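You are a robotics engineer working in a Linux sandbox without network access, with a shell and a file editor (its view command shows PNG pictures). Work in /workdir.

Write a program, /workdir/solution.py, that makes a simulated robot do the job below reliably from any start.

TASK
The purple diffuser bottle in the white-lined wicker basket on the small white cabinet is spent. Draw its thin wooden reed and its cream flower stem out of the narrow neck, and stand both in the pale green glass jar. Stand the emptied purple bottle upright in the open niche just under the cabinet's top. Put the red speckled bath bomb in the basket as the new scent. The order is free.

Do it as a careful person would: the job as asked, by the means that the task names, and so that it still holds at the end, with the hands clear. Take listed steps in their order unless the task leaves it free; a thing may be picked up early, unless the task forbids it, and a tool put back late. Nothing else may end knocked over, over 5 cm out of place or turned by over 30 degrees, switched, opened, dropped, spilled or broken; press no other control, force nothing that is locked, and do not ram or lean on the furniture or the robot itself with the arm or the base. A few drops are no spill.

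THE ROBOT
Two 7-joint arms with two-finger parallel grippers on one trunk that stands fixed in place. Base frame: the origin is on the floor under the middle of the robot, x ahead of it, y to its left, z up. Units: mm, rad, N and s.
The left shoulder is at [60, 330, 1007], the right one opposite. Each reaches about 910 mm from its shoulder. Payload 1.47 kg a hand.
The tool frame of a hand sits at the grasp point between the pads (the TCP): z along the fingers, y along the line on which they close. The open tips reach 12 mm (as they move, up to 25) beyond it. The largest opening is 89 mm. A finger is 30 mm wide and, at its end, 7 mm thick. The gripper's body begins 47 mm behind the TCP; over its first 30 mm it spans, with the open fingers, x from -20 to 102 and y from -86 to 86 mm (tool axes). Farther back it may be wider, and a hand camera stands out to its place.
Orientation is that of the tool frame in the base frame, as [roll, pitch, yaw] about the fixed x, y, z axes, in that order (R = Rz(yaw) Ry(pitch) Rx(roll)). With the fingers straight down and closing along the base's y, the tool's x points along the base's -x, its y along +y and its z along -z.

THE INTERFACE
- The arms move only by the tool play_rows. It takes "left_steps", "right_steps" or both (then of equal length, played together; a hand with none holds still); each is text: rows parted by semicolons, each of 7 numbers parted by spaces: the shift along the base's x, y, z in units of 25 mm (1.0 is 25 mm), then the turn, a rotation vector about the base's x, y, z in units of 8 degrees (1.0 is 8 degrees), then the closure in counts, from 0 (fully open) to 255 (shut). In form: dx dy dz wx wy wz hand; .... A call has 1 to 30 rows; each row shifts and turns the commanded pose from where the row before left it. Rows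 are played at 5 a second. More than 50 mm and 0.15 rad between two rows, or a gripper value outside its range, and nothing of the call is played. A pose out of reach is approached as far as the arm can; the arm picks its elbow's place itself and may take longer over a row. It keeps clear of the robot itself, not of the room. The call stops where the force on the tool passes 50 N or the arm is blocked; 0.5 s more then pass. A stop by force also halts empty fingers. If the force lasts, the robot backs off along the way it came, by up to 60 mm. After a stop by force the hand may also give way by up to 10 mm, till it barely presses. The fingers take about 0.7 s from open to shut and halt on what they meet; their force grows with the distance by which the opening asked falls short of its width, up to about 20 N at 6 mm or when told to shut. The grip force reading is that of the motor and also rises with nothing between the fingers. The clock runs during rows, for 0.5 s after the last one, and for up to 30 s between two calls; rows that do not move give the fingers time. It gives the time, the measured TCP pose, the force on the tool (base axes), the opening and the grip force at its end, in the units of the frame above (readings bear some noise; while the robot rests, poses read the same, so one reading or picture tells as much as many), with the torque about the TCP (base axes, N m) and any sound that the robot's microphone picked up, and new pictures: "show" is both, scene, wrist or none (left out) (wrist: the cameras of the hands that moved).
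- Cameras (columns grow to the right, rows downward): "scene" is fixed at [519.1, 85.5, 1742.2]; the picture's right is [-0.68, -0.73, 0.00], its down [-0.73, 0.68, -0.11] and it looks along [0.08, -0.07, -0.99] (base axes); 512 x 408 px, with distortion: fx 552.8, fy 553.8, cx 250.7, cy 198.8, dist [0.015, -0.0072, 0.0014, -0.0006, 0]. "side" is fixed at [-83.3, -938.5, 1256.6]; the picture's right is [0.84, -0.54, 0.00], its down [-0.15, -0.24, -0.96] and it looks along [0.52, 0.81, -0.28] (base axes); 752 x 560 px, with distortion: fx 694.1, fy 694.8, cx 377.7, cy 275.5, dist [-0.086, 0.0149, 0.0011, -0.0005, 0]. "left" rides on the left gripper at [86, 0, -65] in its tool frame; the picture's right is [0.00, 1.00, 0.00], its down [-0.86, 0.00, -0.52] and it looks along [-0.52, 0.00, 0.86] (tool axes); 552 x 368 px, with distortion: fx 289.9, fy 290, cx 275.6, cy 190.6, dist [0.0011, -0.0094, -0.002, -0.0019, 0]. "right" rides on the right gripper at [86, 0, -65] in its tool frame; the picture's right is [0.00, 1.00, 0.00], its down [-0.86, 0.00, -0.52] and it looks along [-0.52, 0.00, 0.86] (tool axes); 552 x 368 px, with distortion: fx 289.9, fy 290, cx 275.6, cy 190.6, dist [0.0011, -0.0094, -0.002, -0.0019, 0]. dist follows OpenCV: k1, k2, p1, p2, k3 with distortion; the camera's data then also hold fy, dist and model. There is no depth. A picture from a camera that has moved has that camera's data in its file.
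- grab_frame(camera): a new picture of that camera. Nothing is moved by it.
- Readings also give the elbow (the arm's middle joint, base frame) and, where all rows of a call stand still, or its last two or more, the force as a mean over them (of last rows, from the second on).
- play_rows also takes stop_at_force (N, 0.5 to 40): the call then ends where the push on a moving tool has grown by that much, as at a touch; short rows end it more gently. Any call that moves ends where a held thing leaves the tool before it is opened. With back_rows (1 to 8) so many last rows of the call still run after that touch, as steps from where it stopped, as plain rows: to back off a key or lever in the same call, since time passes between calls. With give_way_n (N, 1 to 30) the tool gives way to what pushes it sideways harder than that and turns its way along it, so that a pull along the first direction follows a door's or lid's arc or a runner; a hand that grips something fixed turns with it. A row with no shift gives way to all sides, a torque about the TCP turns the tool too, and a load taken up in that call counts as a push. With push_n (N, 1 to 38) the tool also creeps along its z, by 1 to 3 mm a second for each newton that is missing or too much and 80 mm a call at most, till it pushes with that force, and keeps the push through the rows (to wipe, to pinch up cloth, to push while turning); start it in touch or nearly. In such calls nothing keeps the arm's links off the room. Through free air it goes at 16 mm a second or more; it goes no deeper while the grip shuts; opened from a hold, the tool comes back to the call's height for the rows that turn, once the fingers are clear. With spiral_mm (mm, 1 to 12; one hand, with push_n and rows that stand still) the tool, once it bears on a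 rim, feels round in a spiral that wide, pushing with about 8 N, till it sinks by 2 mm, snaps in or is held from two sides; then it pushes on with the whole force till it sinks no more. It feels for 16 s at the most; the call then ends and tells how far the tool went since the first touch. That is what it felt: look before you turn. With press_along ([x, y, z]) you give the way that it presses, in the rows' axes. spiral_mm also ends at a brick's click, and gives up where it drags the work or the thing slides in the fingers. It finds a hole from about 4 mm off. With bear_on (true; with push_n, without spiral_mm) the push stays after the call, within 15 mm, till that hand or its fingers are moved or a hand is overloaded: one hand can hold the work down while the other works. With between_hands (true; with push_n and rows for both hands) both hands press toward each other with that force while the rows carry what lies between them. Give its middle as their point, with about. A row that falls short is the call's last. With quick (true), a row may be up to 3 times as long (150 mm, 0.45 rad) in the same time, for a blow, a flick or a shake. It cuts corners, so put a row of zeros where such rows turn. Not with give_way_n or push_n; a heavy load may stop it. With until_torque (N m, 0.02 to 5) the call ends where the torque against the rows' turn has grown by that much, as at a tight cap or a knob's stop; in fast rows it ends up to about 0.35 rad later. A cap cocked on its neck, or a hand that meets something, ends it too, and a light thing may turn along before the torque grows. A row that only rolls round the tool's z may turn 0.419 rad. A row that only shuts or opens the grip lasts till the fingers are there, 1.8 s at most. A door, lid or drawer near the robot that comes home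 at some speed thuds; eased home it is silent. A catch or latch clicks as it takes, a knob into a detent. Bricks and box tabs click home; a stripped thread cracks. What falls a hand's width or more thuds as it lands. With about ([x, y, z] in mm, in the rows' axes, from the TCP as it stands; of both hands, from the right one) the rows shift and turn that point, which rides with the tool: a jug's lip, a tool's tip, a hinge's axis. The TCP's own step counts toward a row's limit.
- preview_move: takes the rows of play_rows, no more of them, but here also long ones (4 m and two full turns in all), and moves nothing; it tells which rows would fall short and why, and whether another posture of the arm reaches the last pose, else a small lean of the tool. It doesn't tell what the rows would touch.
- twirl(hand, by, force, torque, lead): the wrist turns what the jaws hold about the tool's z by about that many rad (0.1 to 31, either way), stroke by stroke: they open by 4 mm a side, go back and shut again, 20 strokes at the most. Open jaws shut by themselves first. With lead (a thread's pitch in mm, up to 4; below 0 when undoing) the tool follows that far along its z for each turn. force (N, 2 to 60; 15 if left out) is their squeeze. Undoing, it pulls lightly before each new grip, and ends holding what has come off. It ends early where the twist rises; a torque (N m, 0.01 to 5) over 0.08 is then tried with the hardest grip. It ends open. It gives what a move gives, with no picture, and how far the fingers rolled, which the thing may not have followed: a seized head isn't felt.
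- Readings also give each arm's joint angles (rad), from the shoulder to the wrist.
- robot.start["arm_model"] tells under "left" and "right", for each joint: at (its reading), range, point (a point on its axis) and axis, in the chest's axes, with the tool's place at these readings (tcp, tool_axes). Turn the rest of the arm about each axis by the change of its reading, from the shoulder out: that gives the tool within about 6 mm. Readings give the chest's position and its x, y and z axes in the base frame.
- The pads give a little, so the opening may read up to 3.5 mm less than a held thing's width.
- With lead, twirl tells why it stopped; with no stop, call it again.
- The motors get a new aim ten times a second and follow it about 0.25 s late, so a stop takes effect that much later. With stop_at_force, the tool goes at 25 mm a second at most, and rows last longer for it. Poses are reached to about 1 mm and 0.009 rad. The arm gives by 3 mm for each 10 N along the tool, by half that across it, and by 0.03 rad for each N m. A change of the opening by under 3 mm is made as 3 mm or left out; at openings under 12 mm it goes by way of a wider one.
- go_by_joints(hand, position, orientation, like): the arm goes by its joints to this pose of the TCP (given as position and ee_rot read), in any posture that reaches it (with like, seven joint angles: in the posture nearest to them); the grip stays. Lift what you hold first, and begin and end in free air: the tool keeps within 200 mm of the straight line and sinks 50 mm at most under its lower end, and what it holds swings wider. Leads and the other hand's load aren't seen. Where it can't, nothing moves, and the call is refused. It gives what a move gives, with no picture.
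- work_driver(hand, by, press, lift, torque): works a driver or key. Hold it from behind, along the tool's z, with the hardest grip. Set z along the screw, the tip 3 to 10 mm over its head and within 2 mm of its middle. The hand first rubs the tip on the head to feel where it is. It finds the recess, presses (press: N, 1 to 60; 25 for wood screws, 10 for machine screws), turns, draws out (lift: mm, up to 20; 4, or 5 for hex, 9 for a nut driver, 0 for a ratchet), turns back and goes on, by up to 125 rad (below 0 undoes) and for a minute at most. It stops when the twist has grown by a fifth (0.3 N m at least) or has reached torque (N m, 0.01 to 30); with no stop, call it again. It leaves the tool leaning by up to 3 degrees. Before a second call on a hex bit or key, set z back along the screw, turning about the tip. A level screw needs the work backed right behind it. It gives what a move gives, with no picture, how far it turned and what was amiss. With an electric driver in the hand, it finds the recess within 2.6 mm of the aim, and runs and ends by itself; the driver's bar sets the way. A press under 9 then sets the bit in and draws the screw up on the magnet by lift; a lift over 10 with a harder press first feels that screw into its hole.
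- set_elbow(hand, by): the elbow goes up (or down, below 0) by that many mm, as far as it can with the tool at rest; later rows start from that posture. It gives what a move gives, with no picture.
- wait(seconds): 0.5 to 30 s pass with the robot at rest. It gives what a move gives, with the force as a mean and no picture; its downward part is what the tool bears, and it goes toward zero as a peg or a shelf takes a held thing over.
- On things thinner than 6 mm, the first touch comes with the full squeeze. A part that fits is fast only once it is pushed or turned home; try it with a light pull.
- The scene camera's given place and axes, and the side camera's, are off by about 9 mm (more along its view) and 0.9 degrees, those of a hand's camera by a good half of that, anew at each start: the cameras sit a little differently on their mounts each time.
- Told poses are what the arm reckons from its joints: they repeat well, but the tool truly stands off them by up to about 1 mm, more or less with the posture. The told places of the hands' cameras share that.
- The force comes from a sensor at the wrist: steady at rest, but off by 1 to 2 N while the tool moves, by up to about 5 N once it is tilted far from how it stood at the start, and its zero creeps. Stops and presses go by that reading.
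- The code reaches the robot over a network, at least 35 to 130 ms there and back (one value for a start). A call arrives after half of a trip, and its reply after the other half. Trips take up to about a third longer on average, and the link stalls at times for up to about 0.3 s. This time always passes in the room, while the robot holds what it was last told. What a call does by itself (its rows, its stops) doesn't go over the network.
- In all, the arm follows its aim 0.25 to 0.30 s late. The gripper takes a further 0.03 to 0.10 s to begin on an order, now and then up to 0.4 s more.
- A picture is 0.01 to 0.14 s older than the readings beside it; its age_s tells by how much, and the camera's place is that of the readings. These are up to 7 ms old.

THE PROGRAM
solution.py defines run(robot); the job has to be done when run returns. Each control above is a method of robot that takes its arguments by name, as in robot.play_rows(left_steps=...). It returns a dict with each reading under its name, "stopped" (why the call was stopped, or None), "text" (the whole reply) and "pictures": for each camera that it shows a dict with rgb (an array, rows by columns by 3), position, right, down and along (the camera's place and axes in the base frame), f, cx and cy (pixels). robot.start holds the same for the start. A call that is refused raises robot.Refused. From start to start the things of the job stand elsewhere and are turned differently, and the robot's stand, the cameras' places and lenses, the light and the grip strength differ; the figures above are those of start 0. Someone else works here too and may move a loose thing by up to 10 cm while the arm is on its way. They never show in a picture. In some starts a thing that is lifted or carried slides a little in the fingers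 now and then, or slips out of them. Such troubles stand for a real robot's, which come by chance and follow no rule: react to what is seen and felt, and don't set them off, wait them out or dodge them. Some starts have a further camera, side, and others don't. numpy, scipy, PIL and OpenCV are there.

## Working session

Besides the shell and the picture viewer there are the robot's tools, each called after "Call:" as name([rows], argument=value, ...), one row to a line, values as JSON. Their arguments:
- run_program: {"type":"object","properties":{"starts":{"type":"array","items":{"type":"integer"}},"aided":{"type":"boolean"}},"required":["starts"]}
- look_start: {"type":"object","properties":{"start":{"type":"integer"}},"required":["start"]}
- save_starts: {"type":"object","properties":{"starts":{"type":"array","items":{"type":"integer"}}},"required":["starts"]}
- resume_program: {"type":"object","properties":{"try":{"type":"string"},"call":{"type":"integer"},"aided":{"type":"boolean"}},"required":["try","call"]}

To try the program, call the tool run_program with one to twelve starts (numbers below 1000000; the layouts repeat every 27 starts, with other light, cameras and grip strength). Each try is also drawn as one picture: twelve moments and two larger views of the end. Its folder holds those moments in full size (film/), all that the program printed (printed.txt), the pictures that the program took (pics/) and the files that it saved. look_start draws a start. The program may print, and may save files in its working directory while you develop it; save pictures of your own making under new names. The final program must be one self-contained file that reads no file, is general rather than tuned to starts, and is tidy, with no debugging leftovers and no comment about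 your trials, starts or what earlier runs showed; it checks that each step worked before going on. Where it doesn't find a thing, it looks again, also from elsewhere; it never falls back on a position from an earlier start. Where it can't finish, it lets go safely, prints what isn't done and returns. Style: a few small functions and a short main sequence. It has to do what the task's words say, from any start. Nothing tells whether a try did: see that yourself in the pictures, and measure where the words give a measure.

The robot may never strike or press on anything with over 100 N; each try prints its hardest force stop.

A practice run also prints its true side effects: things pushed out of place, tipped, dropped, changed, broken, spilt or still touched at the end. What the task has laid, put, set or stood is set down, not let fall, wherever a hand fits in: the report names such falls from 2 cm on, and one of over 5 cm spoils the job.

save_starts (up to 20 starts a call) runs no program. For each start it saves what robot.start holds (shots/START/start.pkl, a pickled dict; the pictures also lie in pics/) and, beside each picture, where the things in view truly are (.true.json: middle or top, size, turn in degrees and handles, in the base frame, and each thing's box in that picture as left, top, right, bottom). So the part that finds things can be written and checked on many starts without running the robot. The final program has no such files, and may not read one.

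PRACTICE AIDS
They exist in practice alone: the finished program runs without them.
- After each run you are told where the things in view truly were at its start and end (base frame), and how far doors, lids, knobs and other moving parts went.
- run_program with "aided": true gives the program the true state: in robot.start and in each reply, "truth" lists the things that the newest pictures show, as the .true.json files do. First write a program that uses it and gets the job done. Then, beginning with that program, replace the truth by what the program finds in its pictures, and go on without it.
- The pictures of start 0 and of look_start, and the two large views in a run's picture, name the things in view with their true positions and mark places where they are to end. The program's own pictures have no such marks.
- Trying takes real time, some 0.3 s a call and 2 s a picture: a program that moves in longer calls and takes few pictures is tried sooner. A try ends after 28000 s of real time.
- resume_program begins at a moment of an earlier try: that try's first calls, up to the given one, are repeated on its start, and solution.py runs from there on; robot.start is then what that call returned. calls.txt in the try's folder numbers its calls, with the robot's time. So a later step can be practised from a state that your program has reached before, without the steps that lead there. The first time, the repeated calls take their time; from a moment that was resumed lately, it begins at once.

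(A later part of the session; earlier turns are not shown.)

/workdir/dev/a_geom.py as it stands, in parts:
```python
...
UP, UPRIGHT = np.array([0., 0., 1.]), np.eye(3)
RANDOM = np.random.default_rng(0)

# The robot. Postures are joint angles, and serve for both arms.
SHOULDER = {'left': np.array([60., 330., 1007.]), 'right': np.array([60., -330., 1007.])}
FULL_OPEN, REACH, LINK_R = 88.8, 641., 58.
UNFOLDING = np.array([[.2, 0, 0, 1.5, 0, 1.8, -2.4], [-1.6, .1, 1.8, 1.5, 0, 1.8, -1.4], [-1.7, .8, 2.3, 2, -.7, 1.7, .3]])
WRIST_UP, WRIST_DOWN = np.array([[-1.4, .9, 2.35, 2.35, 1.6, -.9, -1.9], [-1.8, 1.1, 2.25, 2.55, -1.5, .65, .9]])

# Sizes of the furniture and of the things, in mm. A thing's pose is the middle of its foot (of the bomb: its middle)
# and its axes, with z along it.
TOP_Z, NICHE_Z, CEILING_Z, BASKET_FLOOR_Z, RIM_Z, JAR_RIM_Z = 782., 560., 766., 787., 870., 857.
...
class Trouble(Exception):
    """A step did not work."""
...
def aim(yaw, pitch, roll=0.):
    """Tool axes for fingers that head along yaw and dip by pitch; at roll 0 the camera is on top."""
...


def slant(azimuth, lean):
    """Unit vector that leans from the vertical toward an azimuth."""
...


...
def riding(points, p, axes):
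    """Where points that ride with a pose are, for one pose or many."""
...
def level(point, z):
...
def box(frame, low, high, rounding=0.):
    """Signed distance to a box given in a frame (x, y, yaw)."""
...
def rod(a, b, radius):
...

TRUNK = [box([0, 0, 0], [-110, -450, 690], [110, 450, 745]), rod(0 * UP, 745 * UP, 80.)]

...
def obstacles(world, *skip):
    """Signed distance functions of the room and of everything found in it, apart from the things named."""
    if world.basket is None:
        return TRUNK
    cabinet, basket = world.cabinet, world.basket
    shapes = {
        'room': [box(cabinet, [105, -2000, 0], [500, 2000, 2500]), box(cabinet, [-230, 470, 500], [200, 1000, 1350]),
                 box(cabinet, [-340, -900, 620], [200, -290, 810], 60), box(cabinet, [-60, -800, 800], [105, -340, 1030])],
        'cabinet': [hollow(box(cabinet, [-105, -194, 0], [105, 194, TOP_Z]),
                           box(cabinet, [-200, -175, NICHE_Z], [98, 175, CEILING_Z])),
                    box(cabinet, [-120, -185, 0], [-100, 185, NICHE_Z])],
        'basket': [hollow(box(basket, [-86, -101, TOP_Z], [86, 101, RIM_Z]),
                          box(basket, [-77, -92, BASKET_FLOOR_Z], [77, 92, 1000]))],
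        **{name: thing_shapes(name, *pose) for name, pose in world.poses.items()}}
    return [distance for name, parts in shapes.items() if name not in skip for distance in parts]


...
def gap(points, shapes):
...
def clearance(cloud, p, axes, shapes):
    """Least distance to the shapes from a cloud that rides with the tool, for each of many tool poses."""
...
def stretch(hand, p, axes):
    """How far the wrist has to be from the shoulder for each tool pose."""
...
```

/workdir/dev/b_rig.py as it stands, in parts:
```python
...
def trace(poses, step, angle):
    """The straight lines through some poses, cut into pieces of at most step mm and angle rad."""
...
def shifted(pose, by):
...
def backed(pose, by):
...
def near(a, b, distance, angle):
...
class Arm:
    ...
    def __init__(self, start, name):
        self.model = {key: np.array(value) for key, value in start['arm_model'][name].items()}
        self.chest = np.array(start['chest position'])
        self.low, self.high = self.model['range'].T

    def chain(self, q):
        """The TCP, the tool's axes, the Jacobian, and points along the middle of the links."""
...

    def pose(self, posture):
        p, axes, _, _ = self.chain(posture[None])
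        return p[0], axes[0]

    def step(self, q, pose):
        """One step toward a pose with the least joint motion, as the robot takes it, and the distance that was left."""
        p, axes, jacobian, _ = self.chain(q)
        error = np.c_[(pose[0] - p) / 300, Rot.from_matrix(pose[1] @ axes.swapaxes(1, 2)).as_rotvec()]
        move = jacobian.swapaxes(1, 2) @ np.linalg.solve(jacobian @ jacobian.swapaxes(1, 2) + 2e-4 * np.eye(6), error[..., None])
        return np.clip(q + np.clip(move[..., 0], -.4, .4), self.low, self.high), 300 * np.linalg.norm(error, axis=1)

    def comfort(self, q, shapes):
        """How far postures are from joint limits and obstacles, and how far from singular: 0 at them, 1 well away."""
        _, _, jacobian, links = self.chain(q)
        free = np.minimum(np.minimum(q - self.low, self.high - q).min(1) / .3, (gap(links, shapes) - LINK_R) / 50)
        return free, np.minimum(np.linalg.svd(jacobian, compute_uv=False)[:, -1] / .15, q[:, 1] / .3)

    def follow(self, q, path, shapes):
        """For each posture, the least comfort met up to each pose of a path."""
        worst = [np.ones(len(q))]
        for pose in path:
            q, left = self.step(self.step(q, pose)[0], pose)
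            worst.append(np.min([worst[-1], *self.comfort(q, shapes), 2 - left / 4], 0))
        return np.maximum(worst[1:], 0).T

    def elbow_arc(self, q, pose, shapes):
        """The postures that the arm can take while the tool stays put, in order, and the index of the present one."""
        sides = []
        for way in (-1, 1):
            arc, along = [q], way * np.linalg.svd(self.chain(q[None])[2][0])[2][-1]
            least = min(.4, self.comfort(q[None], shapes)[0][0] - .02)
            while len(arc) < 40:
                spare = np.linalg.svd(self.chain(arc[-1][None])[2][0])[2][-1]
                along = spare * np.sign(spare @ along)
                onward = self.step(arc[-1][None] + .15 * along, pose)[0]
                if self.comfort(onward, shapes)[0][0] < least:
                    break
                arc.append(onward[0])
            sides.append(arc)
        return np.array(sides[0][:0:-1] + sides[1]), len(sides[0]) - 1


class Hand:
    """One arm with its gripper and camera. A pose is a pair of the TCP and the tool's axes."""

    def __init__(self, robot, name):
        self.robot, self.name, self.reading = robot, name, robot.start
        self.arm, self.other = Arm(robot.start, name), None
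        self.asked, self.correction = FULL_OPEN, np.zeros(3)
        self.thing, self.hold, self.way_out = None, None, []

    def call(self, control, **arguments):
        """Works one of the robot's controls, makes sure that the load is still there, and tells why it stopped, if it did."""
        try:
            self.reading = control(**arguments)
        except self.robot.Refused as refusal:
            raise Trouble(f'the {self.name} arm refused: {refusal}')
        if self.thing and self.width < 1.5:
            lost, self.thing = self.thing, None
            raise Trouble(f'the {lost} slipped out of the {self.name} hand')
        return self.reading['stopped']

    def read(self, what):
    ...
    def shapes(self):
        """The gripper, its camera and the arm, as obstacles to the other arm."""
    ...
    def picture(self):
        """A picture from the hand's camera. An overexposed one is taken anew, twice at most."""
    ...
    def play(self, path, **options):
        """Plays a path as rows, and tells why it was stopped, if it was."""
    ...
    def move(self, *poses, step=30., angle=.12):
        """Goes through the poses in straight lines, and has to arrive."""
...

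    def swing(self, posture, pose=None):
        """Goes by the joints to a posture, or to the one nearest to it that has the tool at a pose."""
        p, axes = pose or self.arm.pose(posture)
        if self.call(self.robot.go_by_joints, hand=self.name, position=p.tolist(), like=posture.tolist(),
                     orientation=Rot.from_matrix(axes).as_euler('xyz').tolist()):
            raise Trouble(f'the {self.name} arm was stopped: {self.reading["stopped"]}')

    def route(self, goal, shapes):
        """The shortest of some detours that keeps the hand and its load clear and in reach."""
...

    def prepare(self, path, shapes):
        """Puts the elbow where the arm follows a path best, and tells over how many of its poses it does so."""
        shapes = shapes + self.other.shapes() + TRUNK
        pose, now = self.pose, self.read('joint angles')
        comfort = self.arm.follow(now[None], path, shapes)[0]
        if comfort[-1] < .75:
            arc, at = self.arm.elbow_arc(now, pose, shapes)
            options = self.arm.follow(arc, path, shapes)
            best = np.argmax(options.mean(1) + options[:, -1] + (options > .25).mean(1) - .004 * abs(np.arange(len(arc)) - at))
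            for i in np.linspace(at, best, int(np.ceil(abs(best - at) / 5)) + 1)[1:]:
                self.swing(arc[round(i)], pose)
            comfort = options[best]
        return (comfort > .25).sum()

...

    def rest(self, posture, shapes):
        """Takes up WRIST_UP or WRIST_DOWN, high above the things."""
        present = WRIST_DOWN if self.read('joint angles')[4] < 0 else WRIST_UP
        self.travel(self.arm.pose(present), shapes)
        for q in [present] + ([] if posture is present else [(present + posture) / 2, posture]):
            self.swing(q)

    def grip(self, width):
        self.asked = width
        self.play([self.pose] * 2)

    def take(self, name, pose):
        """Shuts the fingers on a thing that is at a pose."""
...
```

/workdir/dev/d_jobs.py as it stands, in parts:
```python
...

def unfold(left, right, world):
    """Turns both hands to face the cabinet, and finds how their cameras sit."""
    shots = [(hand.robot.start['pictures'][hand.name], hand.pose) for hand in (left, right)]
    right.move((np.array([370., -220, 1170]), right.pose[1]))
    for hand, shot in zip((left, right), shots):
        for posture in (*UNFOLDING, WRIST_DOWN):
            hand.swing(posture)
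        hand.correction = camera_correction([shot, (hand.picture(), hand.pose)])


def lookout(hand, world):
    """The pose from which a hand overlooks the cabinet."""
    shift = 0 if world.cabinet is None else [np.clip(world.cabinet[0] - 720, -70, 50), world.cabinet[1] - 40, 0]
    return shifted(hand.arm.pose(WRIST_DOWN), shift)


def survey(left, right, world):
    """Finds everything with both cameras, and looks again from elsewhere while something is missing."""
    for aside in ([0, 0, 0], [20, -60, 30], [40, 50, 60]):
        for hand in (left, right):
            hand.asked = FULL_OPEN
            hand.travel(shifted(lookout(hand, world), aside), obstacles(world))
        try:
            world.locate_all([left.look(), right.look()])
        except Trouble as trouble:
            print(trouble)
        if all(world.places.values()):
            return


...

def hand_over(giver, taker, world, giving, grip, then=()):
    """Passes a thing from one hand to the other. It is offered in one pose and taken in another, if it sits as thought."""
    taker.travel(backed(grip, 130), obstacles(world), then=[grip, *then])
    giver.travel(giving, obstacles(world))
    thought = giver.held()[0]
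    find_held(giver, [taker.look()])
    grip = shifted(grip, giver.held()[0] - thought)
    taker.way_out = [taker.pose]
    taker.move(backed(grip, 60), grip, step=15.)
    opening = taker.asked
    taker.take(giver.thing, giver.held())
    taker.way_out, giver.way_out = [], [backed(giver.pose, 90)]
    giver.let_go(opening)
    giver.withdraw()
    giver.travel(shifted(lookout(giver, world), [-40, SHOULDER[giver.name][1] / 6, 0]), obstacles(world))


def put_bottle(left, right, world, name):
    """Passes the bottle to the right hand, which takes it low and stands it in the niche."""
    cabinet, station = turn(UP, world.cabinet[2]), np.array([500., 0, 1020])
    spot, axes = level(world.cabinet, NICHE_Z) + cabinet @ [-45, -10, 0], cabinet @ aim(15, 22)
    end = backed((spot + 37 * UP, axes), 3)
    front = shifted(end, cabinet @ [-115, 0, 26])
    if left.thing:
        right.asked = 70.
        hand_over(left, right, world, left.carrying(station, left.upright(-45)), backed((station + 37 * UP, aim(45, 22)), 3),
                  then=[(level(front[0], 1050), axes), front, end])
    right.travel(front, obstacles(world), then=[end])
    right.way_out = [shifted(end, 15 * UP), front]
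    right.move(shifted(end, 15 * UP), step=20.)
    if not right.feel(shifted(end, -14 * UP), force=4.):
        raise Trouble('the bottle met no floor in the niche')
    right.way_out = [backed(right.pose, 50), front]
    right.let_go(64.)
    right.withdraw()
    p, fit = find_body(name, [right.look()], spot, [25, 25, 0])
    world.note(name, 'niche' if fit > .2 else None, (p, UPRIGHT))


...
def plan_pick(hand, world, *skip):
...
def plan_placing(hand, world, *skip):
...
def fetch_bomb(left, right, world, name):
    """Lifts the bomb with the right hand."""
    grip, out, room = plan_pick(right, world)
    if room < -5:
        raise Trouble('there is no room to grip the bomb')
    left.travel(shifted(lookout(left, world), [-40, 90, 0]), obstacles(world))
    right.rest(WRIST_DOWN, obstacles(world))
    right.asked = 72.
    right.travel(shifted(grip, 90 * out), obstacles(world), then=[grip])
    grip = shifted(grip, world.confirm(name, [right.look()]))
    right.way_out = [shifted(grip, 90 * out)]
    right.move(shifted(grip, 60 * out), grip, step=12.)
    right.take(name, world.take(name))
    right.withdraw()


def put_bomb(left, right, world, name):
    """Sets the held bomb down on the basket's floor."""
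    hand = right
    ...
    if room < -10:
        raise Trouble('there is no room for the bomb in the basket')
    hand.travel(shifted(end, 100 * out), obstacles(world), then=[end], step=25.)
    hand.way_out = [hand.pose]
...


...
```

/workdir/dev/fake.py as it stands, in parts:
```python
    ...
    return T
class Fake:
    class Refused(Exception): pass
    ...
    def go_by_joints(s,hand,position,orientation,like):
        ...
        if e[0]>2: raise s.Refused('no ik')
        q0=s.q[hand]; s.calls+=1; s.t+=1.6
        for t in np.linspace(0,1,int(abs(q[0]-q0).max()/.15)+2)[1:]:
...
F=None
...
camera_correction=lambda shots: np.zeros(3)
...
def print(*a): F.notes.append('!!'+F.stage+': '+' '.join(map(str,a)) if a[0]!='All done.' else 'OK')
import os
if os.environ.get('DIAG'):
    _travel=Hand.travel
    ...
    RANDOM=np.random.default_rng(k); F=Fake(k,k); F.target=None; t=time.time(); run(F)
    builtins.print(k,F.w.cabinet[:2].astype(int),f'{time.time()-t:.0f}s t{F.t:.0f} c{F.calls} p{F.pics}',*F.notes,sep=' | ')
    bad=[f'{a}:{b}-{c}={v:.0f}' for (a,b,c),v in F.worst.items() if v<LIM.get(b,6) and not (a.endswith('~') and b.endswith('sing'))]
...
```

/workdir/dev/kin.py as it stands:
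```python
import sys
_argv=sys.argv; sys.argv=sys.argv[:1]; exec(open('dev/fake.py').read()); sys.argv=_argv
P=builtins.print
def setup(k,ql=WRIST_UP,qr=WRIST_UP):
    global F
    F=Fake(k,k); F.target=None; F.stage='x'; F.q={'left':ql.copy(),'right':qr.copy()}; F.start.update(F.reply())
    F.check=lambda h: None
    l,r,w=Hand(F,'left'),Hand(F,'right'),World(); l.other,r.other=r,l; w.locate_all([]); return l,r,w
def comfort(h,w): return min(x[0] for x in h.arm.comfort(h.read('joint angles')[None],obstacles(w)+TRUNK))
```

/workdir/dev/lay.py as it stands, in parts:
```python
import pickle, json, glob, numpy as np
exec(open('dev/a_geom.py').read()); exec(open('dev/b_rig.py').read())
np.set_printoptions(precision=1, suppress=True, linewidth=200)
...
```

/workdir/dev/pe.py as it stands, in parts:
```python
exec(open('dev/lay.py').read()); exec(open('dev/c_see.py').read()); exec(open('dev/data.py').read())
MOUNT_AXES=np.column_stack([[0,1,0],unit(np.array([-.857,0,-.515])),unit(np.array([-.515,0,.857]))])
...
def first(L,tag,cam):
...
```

```bash
cd /workdir; python3 - <<'E'
def sub(f,a,b):
    s=open(f).read(); assert s.count(a)==1,(f,a,s.count(a)); open(f,'w').write(s.replace(a,b))
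def cut(f,a,b,new):
    s=open(f).read(); i=s.index(a); j=s.index(b,i); open(f,'w').write(s[:i]+new+s[j:])
A,B,C,D='dev/a_geom.py','dev/b_rig.py','dev/c_see.py','dev/d_jobs.py'
cut(B,"    def follow(self","    def elbow_arc",'''    def follow(self, q, path, shapes):
        """For each posture, the least comfort met up to each pose of a path, and the postures passed."""
        worst, passed = [np.ones(len(q))], []
        for pose in path:
            q, left = self.step(self.step(q, pose)[0], pose)
            worst.append(np.min([worst[-1], *self.comfort(q, shapes), 2 - left / 4], 0))
            passed.append(q)
        return np.maximum(worst[1:], 0).T, np.stack(passed, 1)

''')
sub(B,'''        return np.array(sides[0][:0:-1] + sides[1]), len(sides[0]) - 1
''','''        return np.array(sides[0][:0:-1] + sides[1]), len(sides[0]) - 1

    def legs(self, q, path, onward, shapes):
        """Cuts a path into legs, each led by the postures that bring the elbow to where the arm follows it best.
        The last one suits the onward poses too. Gives None where there is no such way."""
        legs = []
        while True:
            arc, at, best = q[None], 0, 0
            comfort, passed = self.follow(arc, path + onward, shapes)
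            if comfort[0, -1] < .75:
                arc, at = self.elbow_arc(q, path[0], shapes)
                comfort, passed = self.follow(arc, path + onward, shapes)
                best = np.argmax(comfort.mean(1) + comfort[:, -1] + (comfort > .25).mean(1) - .004 * abs(np.arange(len(arc)) - at))
            good = (comfort[best] > .25).sum()
            count = len(path) - 1 if good >= len(path) else int(.6 * good)
            swings = np.linspace(at, best, int(np.ceil(abs(best - at) / 5)) + 1)[1:].round().astype(int)
            legs.append((arc[swings], path[:count + 1]))
            if good == len(path) + len(onward):
                return legs
            if not count:
                return None
            q, path = passed[best, count], path[count:]
''')
cut(B,"    def prepare(self","    def rest(self",'''    def plan(self, goal, shapes, then=()):
        """A way to a pose round the obstacles that ends in a posture suited to the poses to follow, or None."""
        other = self.other.shapes()
        return self.arm.legs(self.read('joint angles'), trace(self.route(goal, shapes + other[:2]), 30, .12),
                             trace([goal, *then], 25, .1)[1:], shapes + other + TRUNK)

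    def go(self, legs):
        if not legs:
            raise Trouble(f'the {self.name} arm has no posture for its way')
        for postures, path in legs:
            for posture in postures:
                self.swing(posture, path[0])
            if path[1:]:
                self.move(*path[1:], step=45., angle=.145)

    def travel(self, goal, shapes, then=()):
        if then or not near(self.pose, goal, 3, .02):
            self.go(self.plan(goal, shapes, then))

''')
sub(D,"then=[end], step=25.)","then=[end])")
s=open('dev/fake.py').read(); i=s.index("import os\nif os.environ.get('DIAG')"); j=s.index("LIM={"); open('dev/fake.py','w').write(s[:i]+s[j:])
E
cat > /tmp/k3.py <<'E'
exec(open('dev/kin.py').read())
fam={'up':WRIST_UP,'down':WRIST_DOWN}[sys.argv[1]]
def worst(h,w,then): return h.arm.follow(h.read('joint angles')[None],trace([h.pose,*then],25,.1),obstacles(w)+TRUNK)[0][0,-1]
def tr(h,w,goal,then=()):
    F.calls=0
    try: h.travel(goal,obstacles(w),then); return '%.1f/%d'%(worst(h,w,then or [goal]),F.calls)
    except Trouble: return '  X  '
for k in (15,4,1,8,23,2,0,5,7,11,26):
    out=[]
    l,r,w=setup(k,WRIST_DOWN,fam); out.append('look '+tr(r,w,lookout(r,w))); out.append('jar '+tr(r,w,(level(w['jar'],1020)-230*slant(58,90),aim(35,15))))
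    l,r,w=setup(k,WRIST_DOWN,fam)
    for n in ('flower','reed','bottle'): w.take(n)
    station=np.array([500.,0,1020]); spot,axes=level(w.cabinet,NICHE_Z)+[-45,-10,0],aim(15,22); end=backed((spot+37*UP,axes),3); front=shifted(end,[-115,0,26]); grip=backed((station+37*UP,aim(45,22)),3)
    out.append('stn '+tr(r,w,backed(grip,130),[grip])); 
    try:
        r.move(grip); out.append('niche '+tr(r,w,front,[end])); out.append('back '+tr(r,w,lookout(r,w)))
    except Trouble: pass
    l,r,w=setup(k,WRIST_DOWN,fam)
    for n in ('flower','reed','bottle'): w.take(n)
    tr(l,w,shifted(lookout(l,w),[-40,90,0]))
    g,o,room=plan_pick(r,w); out.append('pick %.0f '%room+tr(r,w,shifted(g,90*o),[g])); w.take('bomb')
    g,o,room=plan_placing(r,w); out.append('place %.0f '%room+tr(r,w,shifted(g,100*o),[g]))
    P(sys.argv[1],k,w.cabinet[:2],*out,flush=True)
E
export OMP_NUM_THREADS=1 OPENBLAS_NUM_THREADS=1; (python3 /tmp/k3.py up > /tmp/f1 2>&1 & python3 /tmp/k3.py down >/tmp/f2 2>&1; wait); cat /tmp/f1 /tmp/f2
```

```text
up 15 [590.  95.] look 1.0/1 jar   X   stn 1.0/1 niche   X   back 1.0/1 pick 8   X   place 8   X  
up 4 [690.  -5.] look 1.0/1 jar 1.0/3 stn 1.0/1 niche 0.5/2 back 1.0/6 pick 7   X   place 6   X  
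up 1 [690.  95.] look 1.0/1 jar   X   stn 1.0/1 niche 0.4/2 back 1.0/2 pick 10   X   place -0   X  
up 8 [740.  -5.] look 1.0/1 jar   X   stn 1.0/1 niche 0.6/2 back 1.0/6 pick 14   X   place -3   X  
up 23 [790.  45.] look 1.0/1 jar 1.0/1 stn 1.0/1 niche   X   back 1.0/1 pick 5   X   place -4   X  
up 2 [790.  45.] look 1.0/1 jar 1.0/2 stn 1.0/1 niche   X   back 1.0/1 pick 11   X   place -4   X  
up 0 [690.  45.] look 1.0/1 jar 1.0/2 stn 1.0/1 niche 0.6/2 back 1.0/2 pick 10 0.5/2 place 4   X  
up 5 [740.  45.] look 1.0/1 jar 1.0/3 stn 1.0/1 niche 0.4/2 back 1.0/1 pick 12   X   place 5   X  
up 7 [690.  45.] look 1.0/1 jar 1.0/1 stn 1.0/1 niche 0.6/2 back 1.0/2 pick 2   X   place 8   X  
up 11 [690.  -5.] look 1.0/1 jar 0.3/2 stn 1.0/1 niche 0.5/2 back 1.0/6 pick 6   X   place 8   X  
up 26 [790.  45.] look 1.0/1 jar 0.9/1 stn 1.0/1 niche   X   back 1.0/1 pick 9   X   place -4   X  
down 15 [590.  95.] look 1.0/1 jar   X   stn 1.0/1 niche 0.9/7 back 1.0/2 pick 8 0.2/4 place 8 1.0/1
down 4 [690.  -5.] look 1.0/1 jar 1.0/7 stn 1.0/1 niche 0.5/7 back 1.0/7 pick 7 1.0/1 place 6 0.7/3
down 1 [690.  95.] look 1.0/1 jar   X   stn 1.0/1 niche 0.4/3 back 1.0/2 pick 10 1.0/4 place -0 0.7/1
down 8 [740.  -5.] look 1.0/1 jar 1.0/1 stn 1.0/1 niche 0.5/8 back 0.9/4 pick 14 1.0/2 place -3 1.0/1
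down 23 [790.  45.] look 1.0/1 jar 1.0/1 stn 1.0/1 niche 0.3/4 back 1.0/5 pick 5 0.7/1 place -4 0.8/4
down 2 [790.  45.] look 1.0/1 jar 1.0/2 stn 1.0/1 niche 0.3/4 back 1.0/5 pick 11 0.9/3 place -4   X  
down 0 [690.  45.] look 1.0/1 jar 1.0/2 stn 1.0/1 niche 0.2/3 back 1.0/5 pick 10 1.0/8 place 4 1.0/1
down 5 [740.  45.] look 1.0/1 jar 1.0/2 stn 1.0/1 niche 0.9/4 back 1.0/5 pick 12 0.4/2 place 5 0.8/1
down 7 [690.  45.] look 1.0/1 jar 1.0/1 stn 1.0/1 niche 0.2/3 back 1.0/5 pick 2 0.4/4 place 8   X  
down 11 [690.  -5.] look 1.0/1 jar 1.0/1 stn 1.0/1 niche 0.5/7 back 1.0/7 pick 6 0.3/4 place 8 0.9/1
down 26 [790.  45.] look 1.0/1 jar 1.0/2 stn 1.0/1 niche 0.3/4 back 1.0/5 pick 9 0.7/3 place -4   X  
```

```bash
cd /workdir; cp dev/b_rig.py dev/old2_b_rig.py; cat > dev/ed.py <<'E'
def sub(f,a,b):
    s=open(f).read(); assert s.count(a)==1,(f,a,s.count(a)); open(f,'w').write(s.replace(a,b))
def cut(f,a,b,new):
    s=open(f).read(); i=s.index(a); j=s.index(b,i) if b else len(s); open(f,'w').write(s[:i]+new+s[j:])
A,B,C,D,Z='dev/a_geom.py','dev/b_rig.py','dev/c_see.py','dev/d_jobs.py','dev/z_debug.py'
E
python3 - <<'E'
exec(open('dev/ed.py').read())
cut(A,"# The robot. Postures","\n# Sizes of",'''SHOULDER = {'left': np.array([60., 330., 1007.]), 'right': np.array([60., -330., 1007.])}
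FULL_OPEN, REACH, LINK_R = 88.8, 641., 58.
''')
sub(A,"TRUNK = [box([0, 0, 0], [-110, -450, 690], [110, 450, 745]), rod(0 * UP, 745 * UP, 80.)]",
'''# The robot's stand, and the space behind it.
TRUNK = [box([0, 0, 0], [-110, -450, 690], [110, 450, 745]), rod(0 * UP, 745 * UP, 80.), lambda p: p[..., 0] + 220,
         *[rod(level(shoulder, 745), level(shoulder, 890), 65.) for shoulder in SHOULDER.values()]]''')
sub(A,'''    if world.basket is None:
        return TRUNK
''','''    if world.basket is None:
        return [box([0, 0, 0], [250, -2000, 0], [2000, 2000, 900]), box([0, 0, 0], [500, -2000, 0], [2000, 2000, 1030]),
                box([0, 0, 0], [350, 470, 0], [2000, 2000, 1350]), lambda p: 690 - p[..., 0]]
''')
sub(B,"        self.low, self.high = self.model['range'].T\n","        self.low, self.high = self.model['range'].T\n        self.high[5] = min(self.high[5], 2.5)\n")
cut(B,"    def pose(self, posture)","class Hand:",'''    def step(self, q, pose):
        """One step toward a pose with the least joint motion, as the robot takes it, and the distance that was left."""
        p, axes, jacobian, _ = self.chain(q)
        error = np.c_[(pose[0] - p) / 300, Rot.from_matrix(pose[1] @ axes.swapaxes(1, 2)).as_rotvec()]
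        move = jacobian.swapaxes(1, 2) @ np.linalg.solve(jacobian @ jacobian.swapaxes(1, 2) + 2e-4 * np.eye(6), error[..., None])
        move = move[..., 0] / np.maximum(abs(move).max(1) / .5, 1)
        return np.clip(q + move, self.low, self.high), 300 * np.linalg.norm(error, axis=1)

    def solve(self, q, pose, steps):
        for _ in range(steps):
            q, left = self.step(q, pose)
        return q, left

    def comfort(self, q, path, shapes):
        """How well the arm follows a path from each posture: 0 if it meets a joint's limit, a singularity or an
        obstacle, 1 if it stays well away from all of them."""
        worst = np.ones(len(q))
        for pose in path:
            q, left = self.solve(q, pose, 2)
            _, _, jacobian, links = self.chain(q)
            worst = np.min([worst, 2 - left / 4, np.minimum(q - self.low, self.high - q).min(1) / .3,
                            np.linalg.svd(jacobian, compute_uv=False)[:, -1] / .15, (gap(links, shapes) - LINK_R) / 50], 0)
        return worst

    def postures(self, now, path, shapes):
        """Postures for the start of a path: the comfortable ones near the present posture first."""
        seeds = now + RANDOM.normal(size=(300, 7)) * np.linspace(0, 1.8, 300)[:, None]
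        q, left = self.solve(np.clip(seeds, self.low, self.high), path[0], 18)
        comfort = self.comfort(q, path, shapes)
        order = np.argsort(np.linalg.norm(q - now, axis=1) + 8 * np.maximum(.8 - comfort, 0))
        order = order[(left[order] < 1) & (comfort[order] > .25)]
        return q[order[np.sort(np.unique((q[order] / .5).round(), axis=0, return_index=True)[1])]]

    def detours(self, now, end):
        """Routes between two postures: straight, and by way of postures with the tool higher or farther back."""
        yield np.array([now, end])
        q = np.linspace(now, end, 3)
        p, axes, _, _ = self.chain(q)
        for shift in ([0, 0, 60], [-60, 0, 0], [-70, 0, 70], [0, 0, 140], [-140, 0, 0], [-140, 0, 140]):
            vias = self.solve(q, (p + shift, axes), 6)[0]
            yield from (np.array([now, *vias[chosen], end]) for chosen in ([1], [0, 2], [0, 1, 2]))


def between(route, step):
    """The straight lines through some postures, cut into pieces in which no joint turns by more than step."""
    pieces = [np.linspace(a, b, int(abs(b - a).max() / step) + 2)[1:] for a, b in zip(route, route[1:])]
    return np.vstack([route[0], *pieces])


''')
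cut(B,"    def swing(self","    def grip(self",'''    def plan(self, goal, shapes, then=()):
        """A route round the obstacles to a posture that has the tool at a pose and suits the poses to follow, or None."""
        shapes, now, cloud = shapes + self.other.shapes() + TRUNK, self.read('joint angles'), self.cloud()
        best, least = None, np.inf
        for end in self.arm.postures(now, trace([goal, *then], 25, .1), shapes)[:6]:
            for route in self.arm.detours(now, end):
                p, axes, _, links = self.arm.chain(between(route, .05))
                own = np.linalg.norm(riding(cloud[::20], p, axes)[:, :, None] - links[:, None, :7], axis=-1).min((1, 2))
                room = np.min([clearance(cloud, p, axes, shapes), gap(links, shapes) - LINK_R, own - LINK_R], 0)
                gone = np.cumsum(np.linalg.norm(np.diff(p, axis=0, prepend=p[:1]), axis=1))
                wanted = np.minimum(room[0] + gone / 4, room[-1] + (gone[-1] - gone) / 4).clip(max=30) - 5
                lack = (wanted - room).max()
                if lack < least and room.min() > min(room[0], room[-1], 12) - 4:
                    best, least = route, lack
                if least <= 0:
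                    return best
        return best

    def go(self, route, goal):
        if route is None:
            raise Trouble(f'the {self.name} arm finds no way')
        postures = between(route, .6)[1:]
        for posture, (p, axes) in zip(postures, [*zip(*self.arm.chain(postures)[:2])][:-1] + [goal]):
            if self.call(self.robot.go_by_joints, hand=self.name, position=p.tolist(), like=posture.tolist(),
                         orientation=Rot.from_matrix(axes).as_euler('xyz').tolist()):
                raise Trouble(f'the {self.name} arm was stopped: {self.reading["stopped"]}')

    def travel(self, goal, shapes, then=()):
        if then or not near(self.pose, goal, 5, .03):
            self.go(self.plan(goal, shapes, then), goal)

''')
sub(B,'''    def grip(self, width):
        self.asked = width
        self.play([self.pose] * 2)
''','''    def grip(self, width):
        if width != self.asked:
            self.asked = width
            self.play([self.pose] * 2)
''')
cut(D,"def unfold(","def survey(",'''def lookout(hand, world):
    """The pose from which a hand overlooks the cabinet."""
    x, y = (720, 40) if world.cabinet is None else world.cabinet[:2]
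    side = np.sign(SHOULDER[hand.name][1])
    return np.array([np.clip(x - 220, 430, 550), y - 40 + 200 * side, 1120]), aim(-22 * side, 30)


def unfold(left, right, world):
    """Turns both hands to face the cabinet, and finds how their cameras sit."""
    shots = [(hand.robot.start['pictures'][hand.name], hand.pose) for hand in (left, right)]
    right.move((np.array([370., -220, 1170]), right.pose[1]))
    for hand, shot in zip((left, right), shots):
        hand.travel(lookout(hand, world), obstacles(world))
        hand.correction = camera_correction([shot, (hand.picture(), hand.pose)])


''')
sub(D,'''            hand.asked = FULL_OPEN
            hand.travel(shifted(lookout(hand, world), aside), obstacles(world))
''','''            hand.travel(shifted(lookout(hand, world), aside), obstacles(world))
            hand.grip(0 if hand.thing else FULL_OPEN)
''')
sub(D,'''    for hand in (left, right):
        hand.rest(WRIST_UP, obstacles(world))
    right.travel(lookout(right, world), obstacles(world))
    left.asked = 44.
''','''    left.grip(44)
''')
sub(D,'''    for hand in (left, right):
        hand.rest(WRIST_UP, obstacles(world))
    left.asked = 56.
''','''    left.grip(56)
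''')
sub(D,"        right.asked = 70.\n","        right.grip(70)\n")
sub(D,"    right.rest(WRIST_DOWN, obstacles(world))\n    right.asked = 72.\n","    right.grip(72)\n")
sub(D,''', backed((station + 37 * UP, aim(45, 22)), 3),
                  then=[(level(front[0], 1050), axes), front, end])''',''', backed((station + 37 * UP, aim(45, 22)), 3))''')
sub(D,"giving, grip, then=()):","giving, grip):"); sub(D,"then=[grip, *then])","then=[grip])")
sub(D,"    giver.travel(giving, obstacles(world))\n","    giver.travel(giving, obstacles(world), then=[backed(giving, 90)])\n")
s=open('dev/fake.py').read()
s=s.replace("class Fake:","Arm.pose=lambda self,q: tuple(x[0] for x in self.chain(q[None])[:2])\nclass Fake:")
s=s.replace("q0=s.q[hand]; s.calls+=1;","q0=s.q[hand]; s.swung=getattr(s,'swung',0)+abs(q[0]-q0).max(); s.calls+=1;").replace("p{F.pics}'","p{F.pics} rad{F.swung:.0f}'")
open('dev/fake.py','w').write(s)
E
export OMP_NUM_THREADS=1 OPENBLAS_NUM_THREADS=1; (python3 dev/fake.py 0 15 > /tmp/f1 2>&1 & python3 dev/fake.py 23 7 >/tmp/f2 2>&1; wait); cat /tmp/f1 /tmp/f2
```

```text
0 | [690  45] | 40s t192 c123 p30 rad36 | !!put_flower: the left arm finds no way | flower az 172 | (reed leans 49) | reed az -145 | pickr 10.7 | placer 6.3 | bomb drop -1 by right | OK
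      fetch_flower:load-basket=6 fetch_reed:load-basket=6 put_bottle:hands-=8 put_bomb:rhand-basket=3 put_bomb:load-tin=5
15 | [590  95] | 50s t217 c139 p30 rad43 | flower az -121 | (reed leans 69) | !!put_reed: the left arm finds no way | reed az -180 | pickr 7.4 | placer 7.1 | bomb drop -0 by right | OK
      fetch_flower:load-basket=6 put_flower:larm-trunk=1 fetch_reed:load-basket=6 put_bottle:hands-=8 put_bomb:rhand-basket=5 put_bomb:load-tin=6
23 | [790  45] | 30s t162 c109 p35 rad27 | flower az -180 | (reed leans 70) | reed az -136 | !!put_bottle: the right arm finds no way | pickr 4.7 | !!fetch_bomb: the right arm finds no way | pickr 5.5 | !!fetch_bomb: the right arm finds no way | pickr 5.7 | !!fetch_bomb: the right arm finds no way | pickr 6.0 | !!fetch_bomb: the right arm finds no way | pickr 5.9 | !!fetch_bomb: the right arm finds no way | !!survey: Not done: the bomb is not seen in the basket
      fetch_flower:load-basket=6 fetch_reed:load-basket=6 put_bottle:hands-=8
7 | [690  45] | 31s t185 c119 p29 rad32 | flower az -137 | (reed leans 45) | reed az 168 | pickr 2.3 | placer 6.4 | bomb drop -3 by right | OK
      fetch_flower:load-basket=6 fetch_reed:load-basket=6 put_bottle:hands-=8 fetch_bomb:rhand-room=5 fetch_bomb:rhand-cabinet=3 fetch_bomb:rhand-basket=5 fetch_bomb:rhand-jar=5 fetch_bomb:load-jar=4 put_bomb:rhand-basket=2
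```

```bash
cd /workdir; python3 - <<'E'
s=open('dev/fake.py').read()
s=s.replace("LIM={","""import os
_plan=Hand.plan
def plan(self,goal,shapes,then=()):
    r=_plan(self,goal,shapes,then); sh=shapes+self.other.shapes()+TRUNK; path=trace([goal,*then],25,.1)
    if r is not None:
        c=self.arm.comfort(r[-1:],path,sh)[0]; L=abs(np.diff(r,axis=0)).max(1).sum()
        if c<.5 or L>3.3: F.notes.append(f'[{F.stage} {self.name[0]} c{c:.1f} L{L:.1f}]')
    elif os.environ.get('DIAG'):
        now=self.read('joint angles'); ends=self.arm.postures(now,path,sh); P=builtins.print
        P('FAIL',F.stage,self.name,self.pose[0],now,'goal',goal[0],Rot.from_matrix(goal[1]@aim(0,0).T).as_euler('ZYX',degrees=True),'ends',len(ends),'stretch',[int(stretch(self.name,*x)) for x in (goal,*then)])
        for e in ends[:3]:
            p,A,_,links=self.arm.chain(between([now,e],.1)); cl=self.cloud()
            P('   ',e,self.arm.comfort(e[None],path,sh),'hand',clearance(cl,p,A,sh).round()[::3],'links',(gap(links,sh)-LINK_R).min().round(),'own',(np.linalg.norm(riding(cl[::20],p,A)[:,:,None]-links[:,None,:7],axis=-1).min()-LINK_R).round())
        if not len(ends):
            q,left=self.arm.solve(RANDOM.uniform(self.arm.low,self.arm.high,(500,7)),goal,30); q=q[left<1]; P('   ik',len(q))
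            if len(q):
                for n in range(1,len(path)+1):
                    c=self.arm.comfort(q,path[:n],sh)
                    if c.max()<=.25 or n==len(path): break
                    b=c.argmax()
                qq=q[c.argmax()][None]
                for x in path[:n]: qq,left=self.arm.solve(qq,x,2)
                _,_,J,links=self.arm.chain(qq); P('   at',n,len(path),c.max(),qq[0],left,'sv',np.linalg.svd(J,compute_uv=False)[0,-1].round(3),'gap',np.round([gap(links,x)[0]-LINK_R for x in (shapes,self.other.shapes(),TRUNK)]))
    return r
Hand.plan=plan
LIM={""")
open('dev/fake.py','w').write(s)
E
export OMP_NUM_THREADS=1 OPENBLAS_NUM_THREADS=1 DIAG=1; (python3 dev/fake.py 0 15 > /tmp/f1 2>&1 & python3 dev/fake.py 23 >/tmp/f2 2>&1; wait); cat /tmp/f1 /tmp/f2 | cut -c1-330
```

```text
FAIL put_flower left [ 691.3   90.9 1088. ] [-0.4  0.8  1.5  1.4  1.6 -0.9 -2.2] goal [ 626.3   -8.  1068. ] [-44.1  35.   -0. ] ends 1 stretch [442, 421, 367]
    [-0.5  0.3  1.1  2.   0.2  0.  -0.5] [0.9] hand [  5.  15.  -4.  11.  50. 100.] links 120.0 own 91.0
0 | [690  45] | 27s t187 c120 p30 rad34 | !!put_flower: the left arm finds no way | flower az 168 | (reed leans 49) | reed az -147 | pickr 10.0 | placer 6.5 | bomb drop -3 by right | OK
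      fetch_flower:load-basket=6 fetch_reed:load-basket=6 put_bottle:hands-=8 put_bomb:rhand-basket=4
FAIL put_reed left [ 619.7   78.9 1136.6] [-1.7 -1.5  1.   2.   2.1  1.7 -1. ] goal [ 521.7  -55.9 1116.6] [-39.  35.   0.] ends 1 stretch [402, 370, 285]
    [-0.8  1.   1.9  2.1 -1.7  0.9  1. ] [0.3] hand [37. 40. 19. 63. 83. 84. 71. 64. 63. 56. 35. 11.  8.] links 42.0 own 185.0
FAIL put_reed left [ 430.  255. 1120.] [-1.4 -1.7  0.6  2.8  1.8  1.8 -1.2] goal [ 521.9  -55.7 1116.6] [-41.  35.   0.] ends 0 stretch [402, 370, 285]
   ik 214
   at 10 10 0.4747921986071786 [ 2.4 -1.1 -1.5  2.6 -2.8  1.2  1.5] [6.1] sv 0.397 gap [ 55. 295. 103.]
15 | [590  95] | 39s t222 c142 p31 rad45 | [put_flower r c0.7 L3.5] | flower az -121 | (reed leans 69) | [survey r c1.0 L3.8] | !!put_reed: the left arm finds no way | !!put_reed: the left arm finds no way | [put_reed l c0.3 L3.7] | reed az 176 | [put_bottle r c0.8 L4.4] | [survey r c1.0 L4.0] | pickr 8.3 | placer 7.5 | bomb dro
      fetch_flower:load-basket=6 put_flower:larm-trunk=1 fetch_reed:load-basket=6 put_bottle:hands-=8 put_bomb:rhand-basket=5 put_bomb:load-tin=6
FAIL put_bottle right [ 498.    -2.  1058.1] [ 0.1 -0.2  0.5  2.3  2.3  0.2 -2.3] goal [627.3  34.3 624.1] [15. 22.  0.] ends 0 stretch [516, 617]
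   ik 149
   at 6 6 0.9128183402240324 [ 0.4  1.5  0.3  1.  -2.8  0.6  2.6] [2.3] sv 0.241 gap [ 72. 353.  69.]
23 | [790  45] | 24s t187 c120 p29 rad33 | flower az -180 | (reed leans 70) | reed az -136 | !!put_bottle: the right arm finds no way | [put_bottle r c0.6 L4.2] | [survey r c1.0 L3.8] | pickr 6.2 | [fetch_bomb r c0.3 L2.6] | placer -5.1 | bomb drop -3 by right | OK
      fetch_flower:load-basket=6 survey~:hands-=12 fetch_reed:load-basket=6 put_bottle:hands-=8 fetch_bomb:rhand-cabinet=4 put_bomb~:rhand-basket=4 put_bomb:rhand-cabinet=-3 put_bomb:rhand-basket=-4 put_bomb:rhand-tin=-2
```

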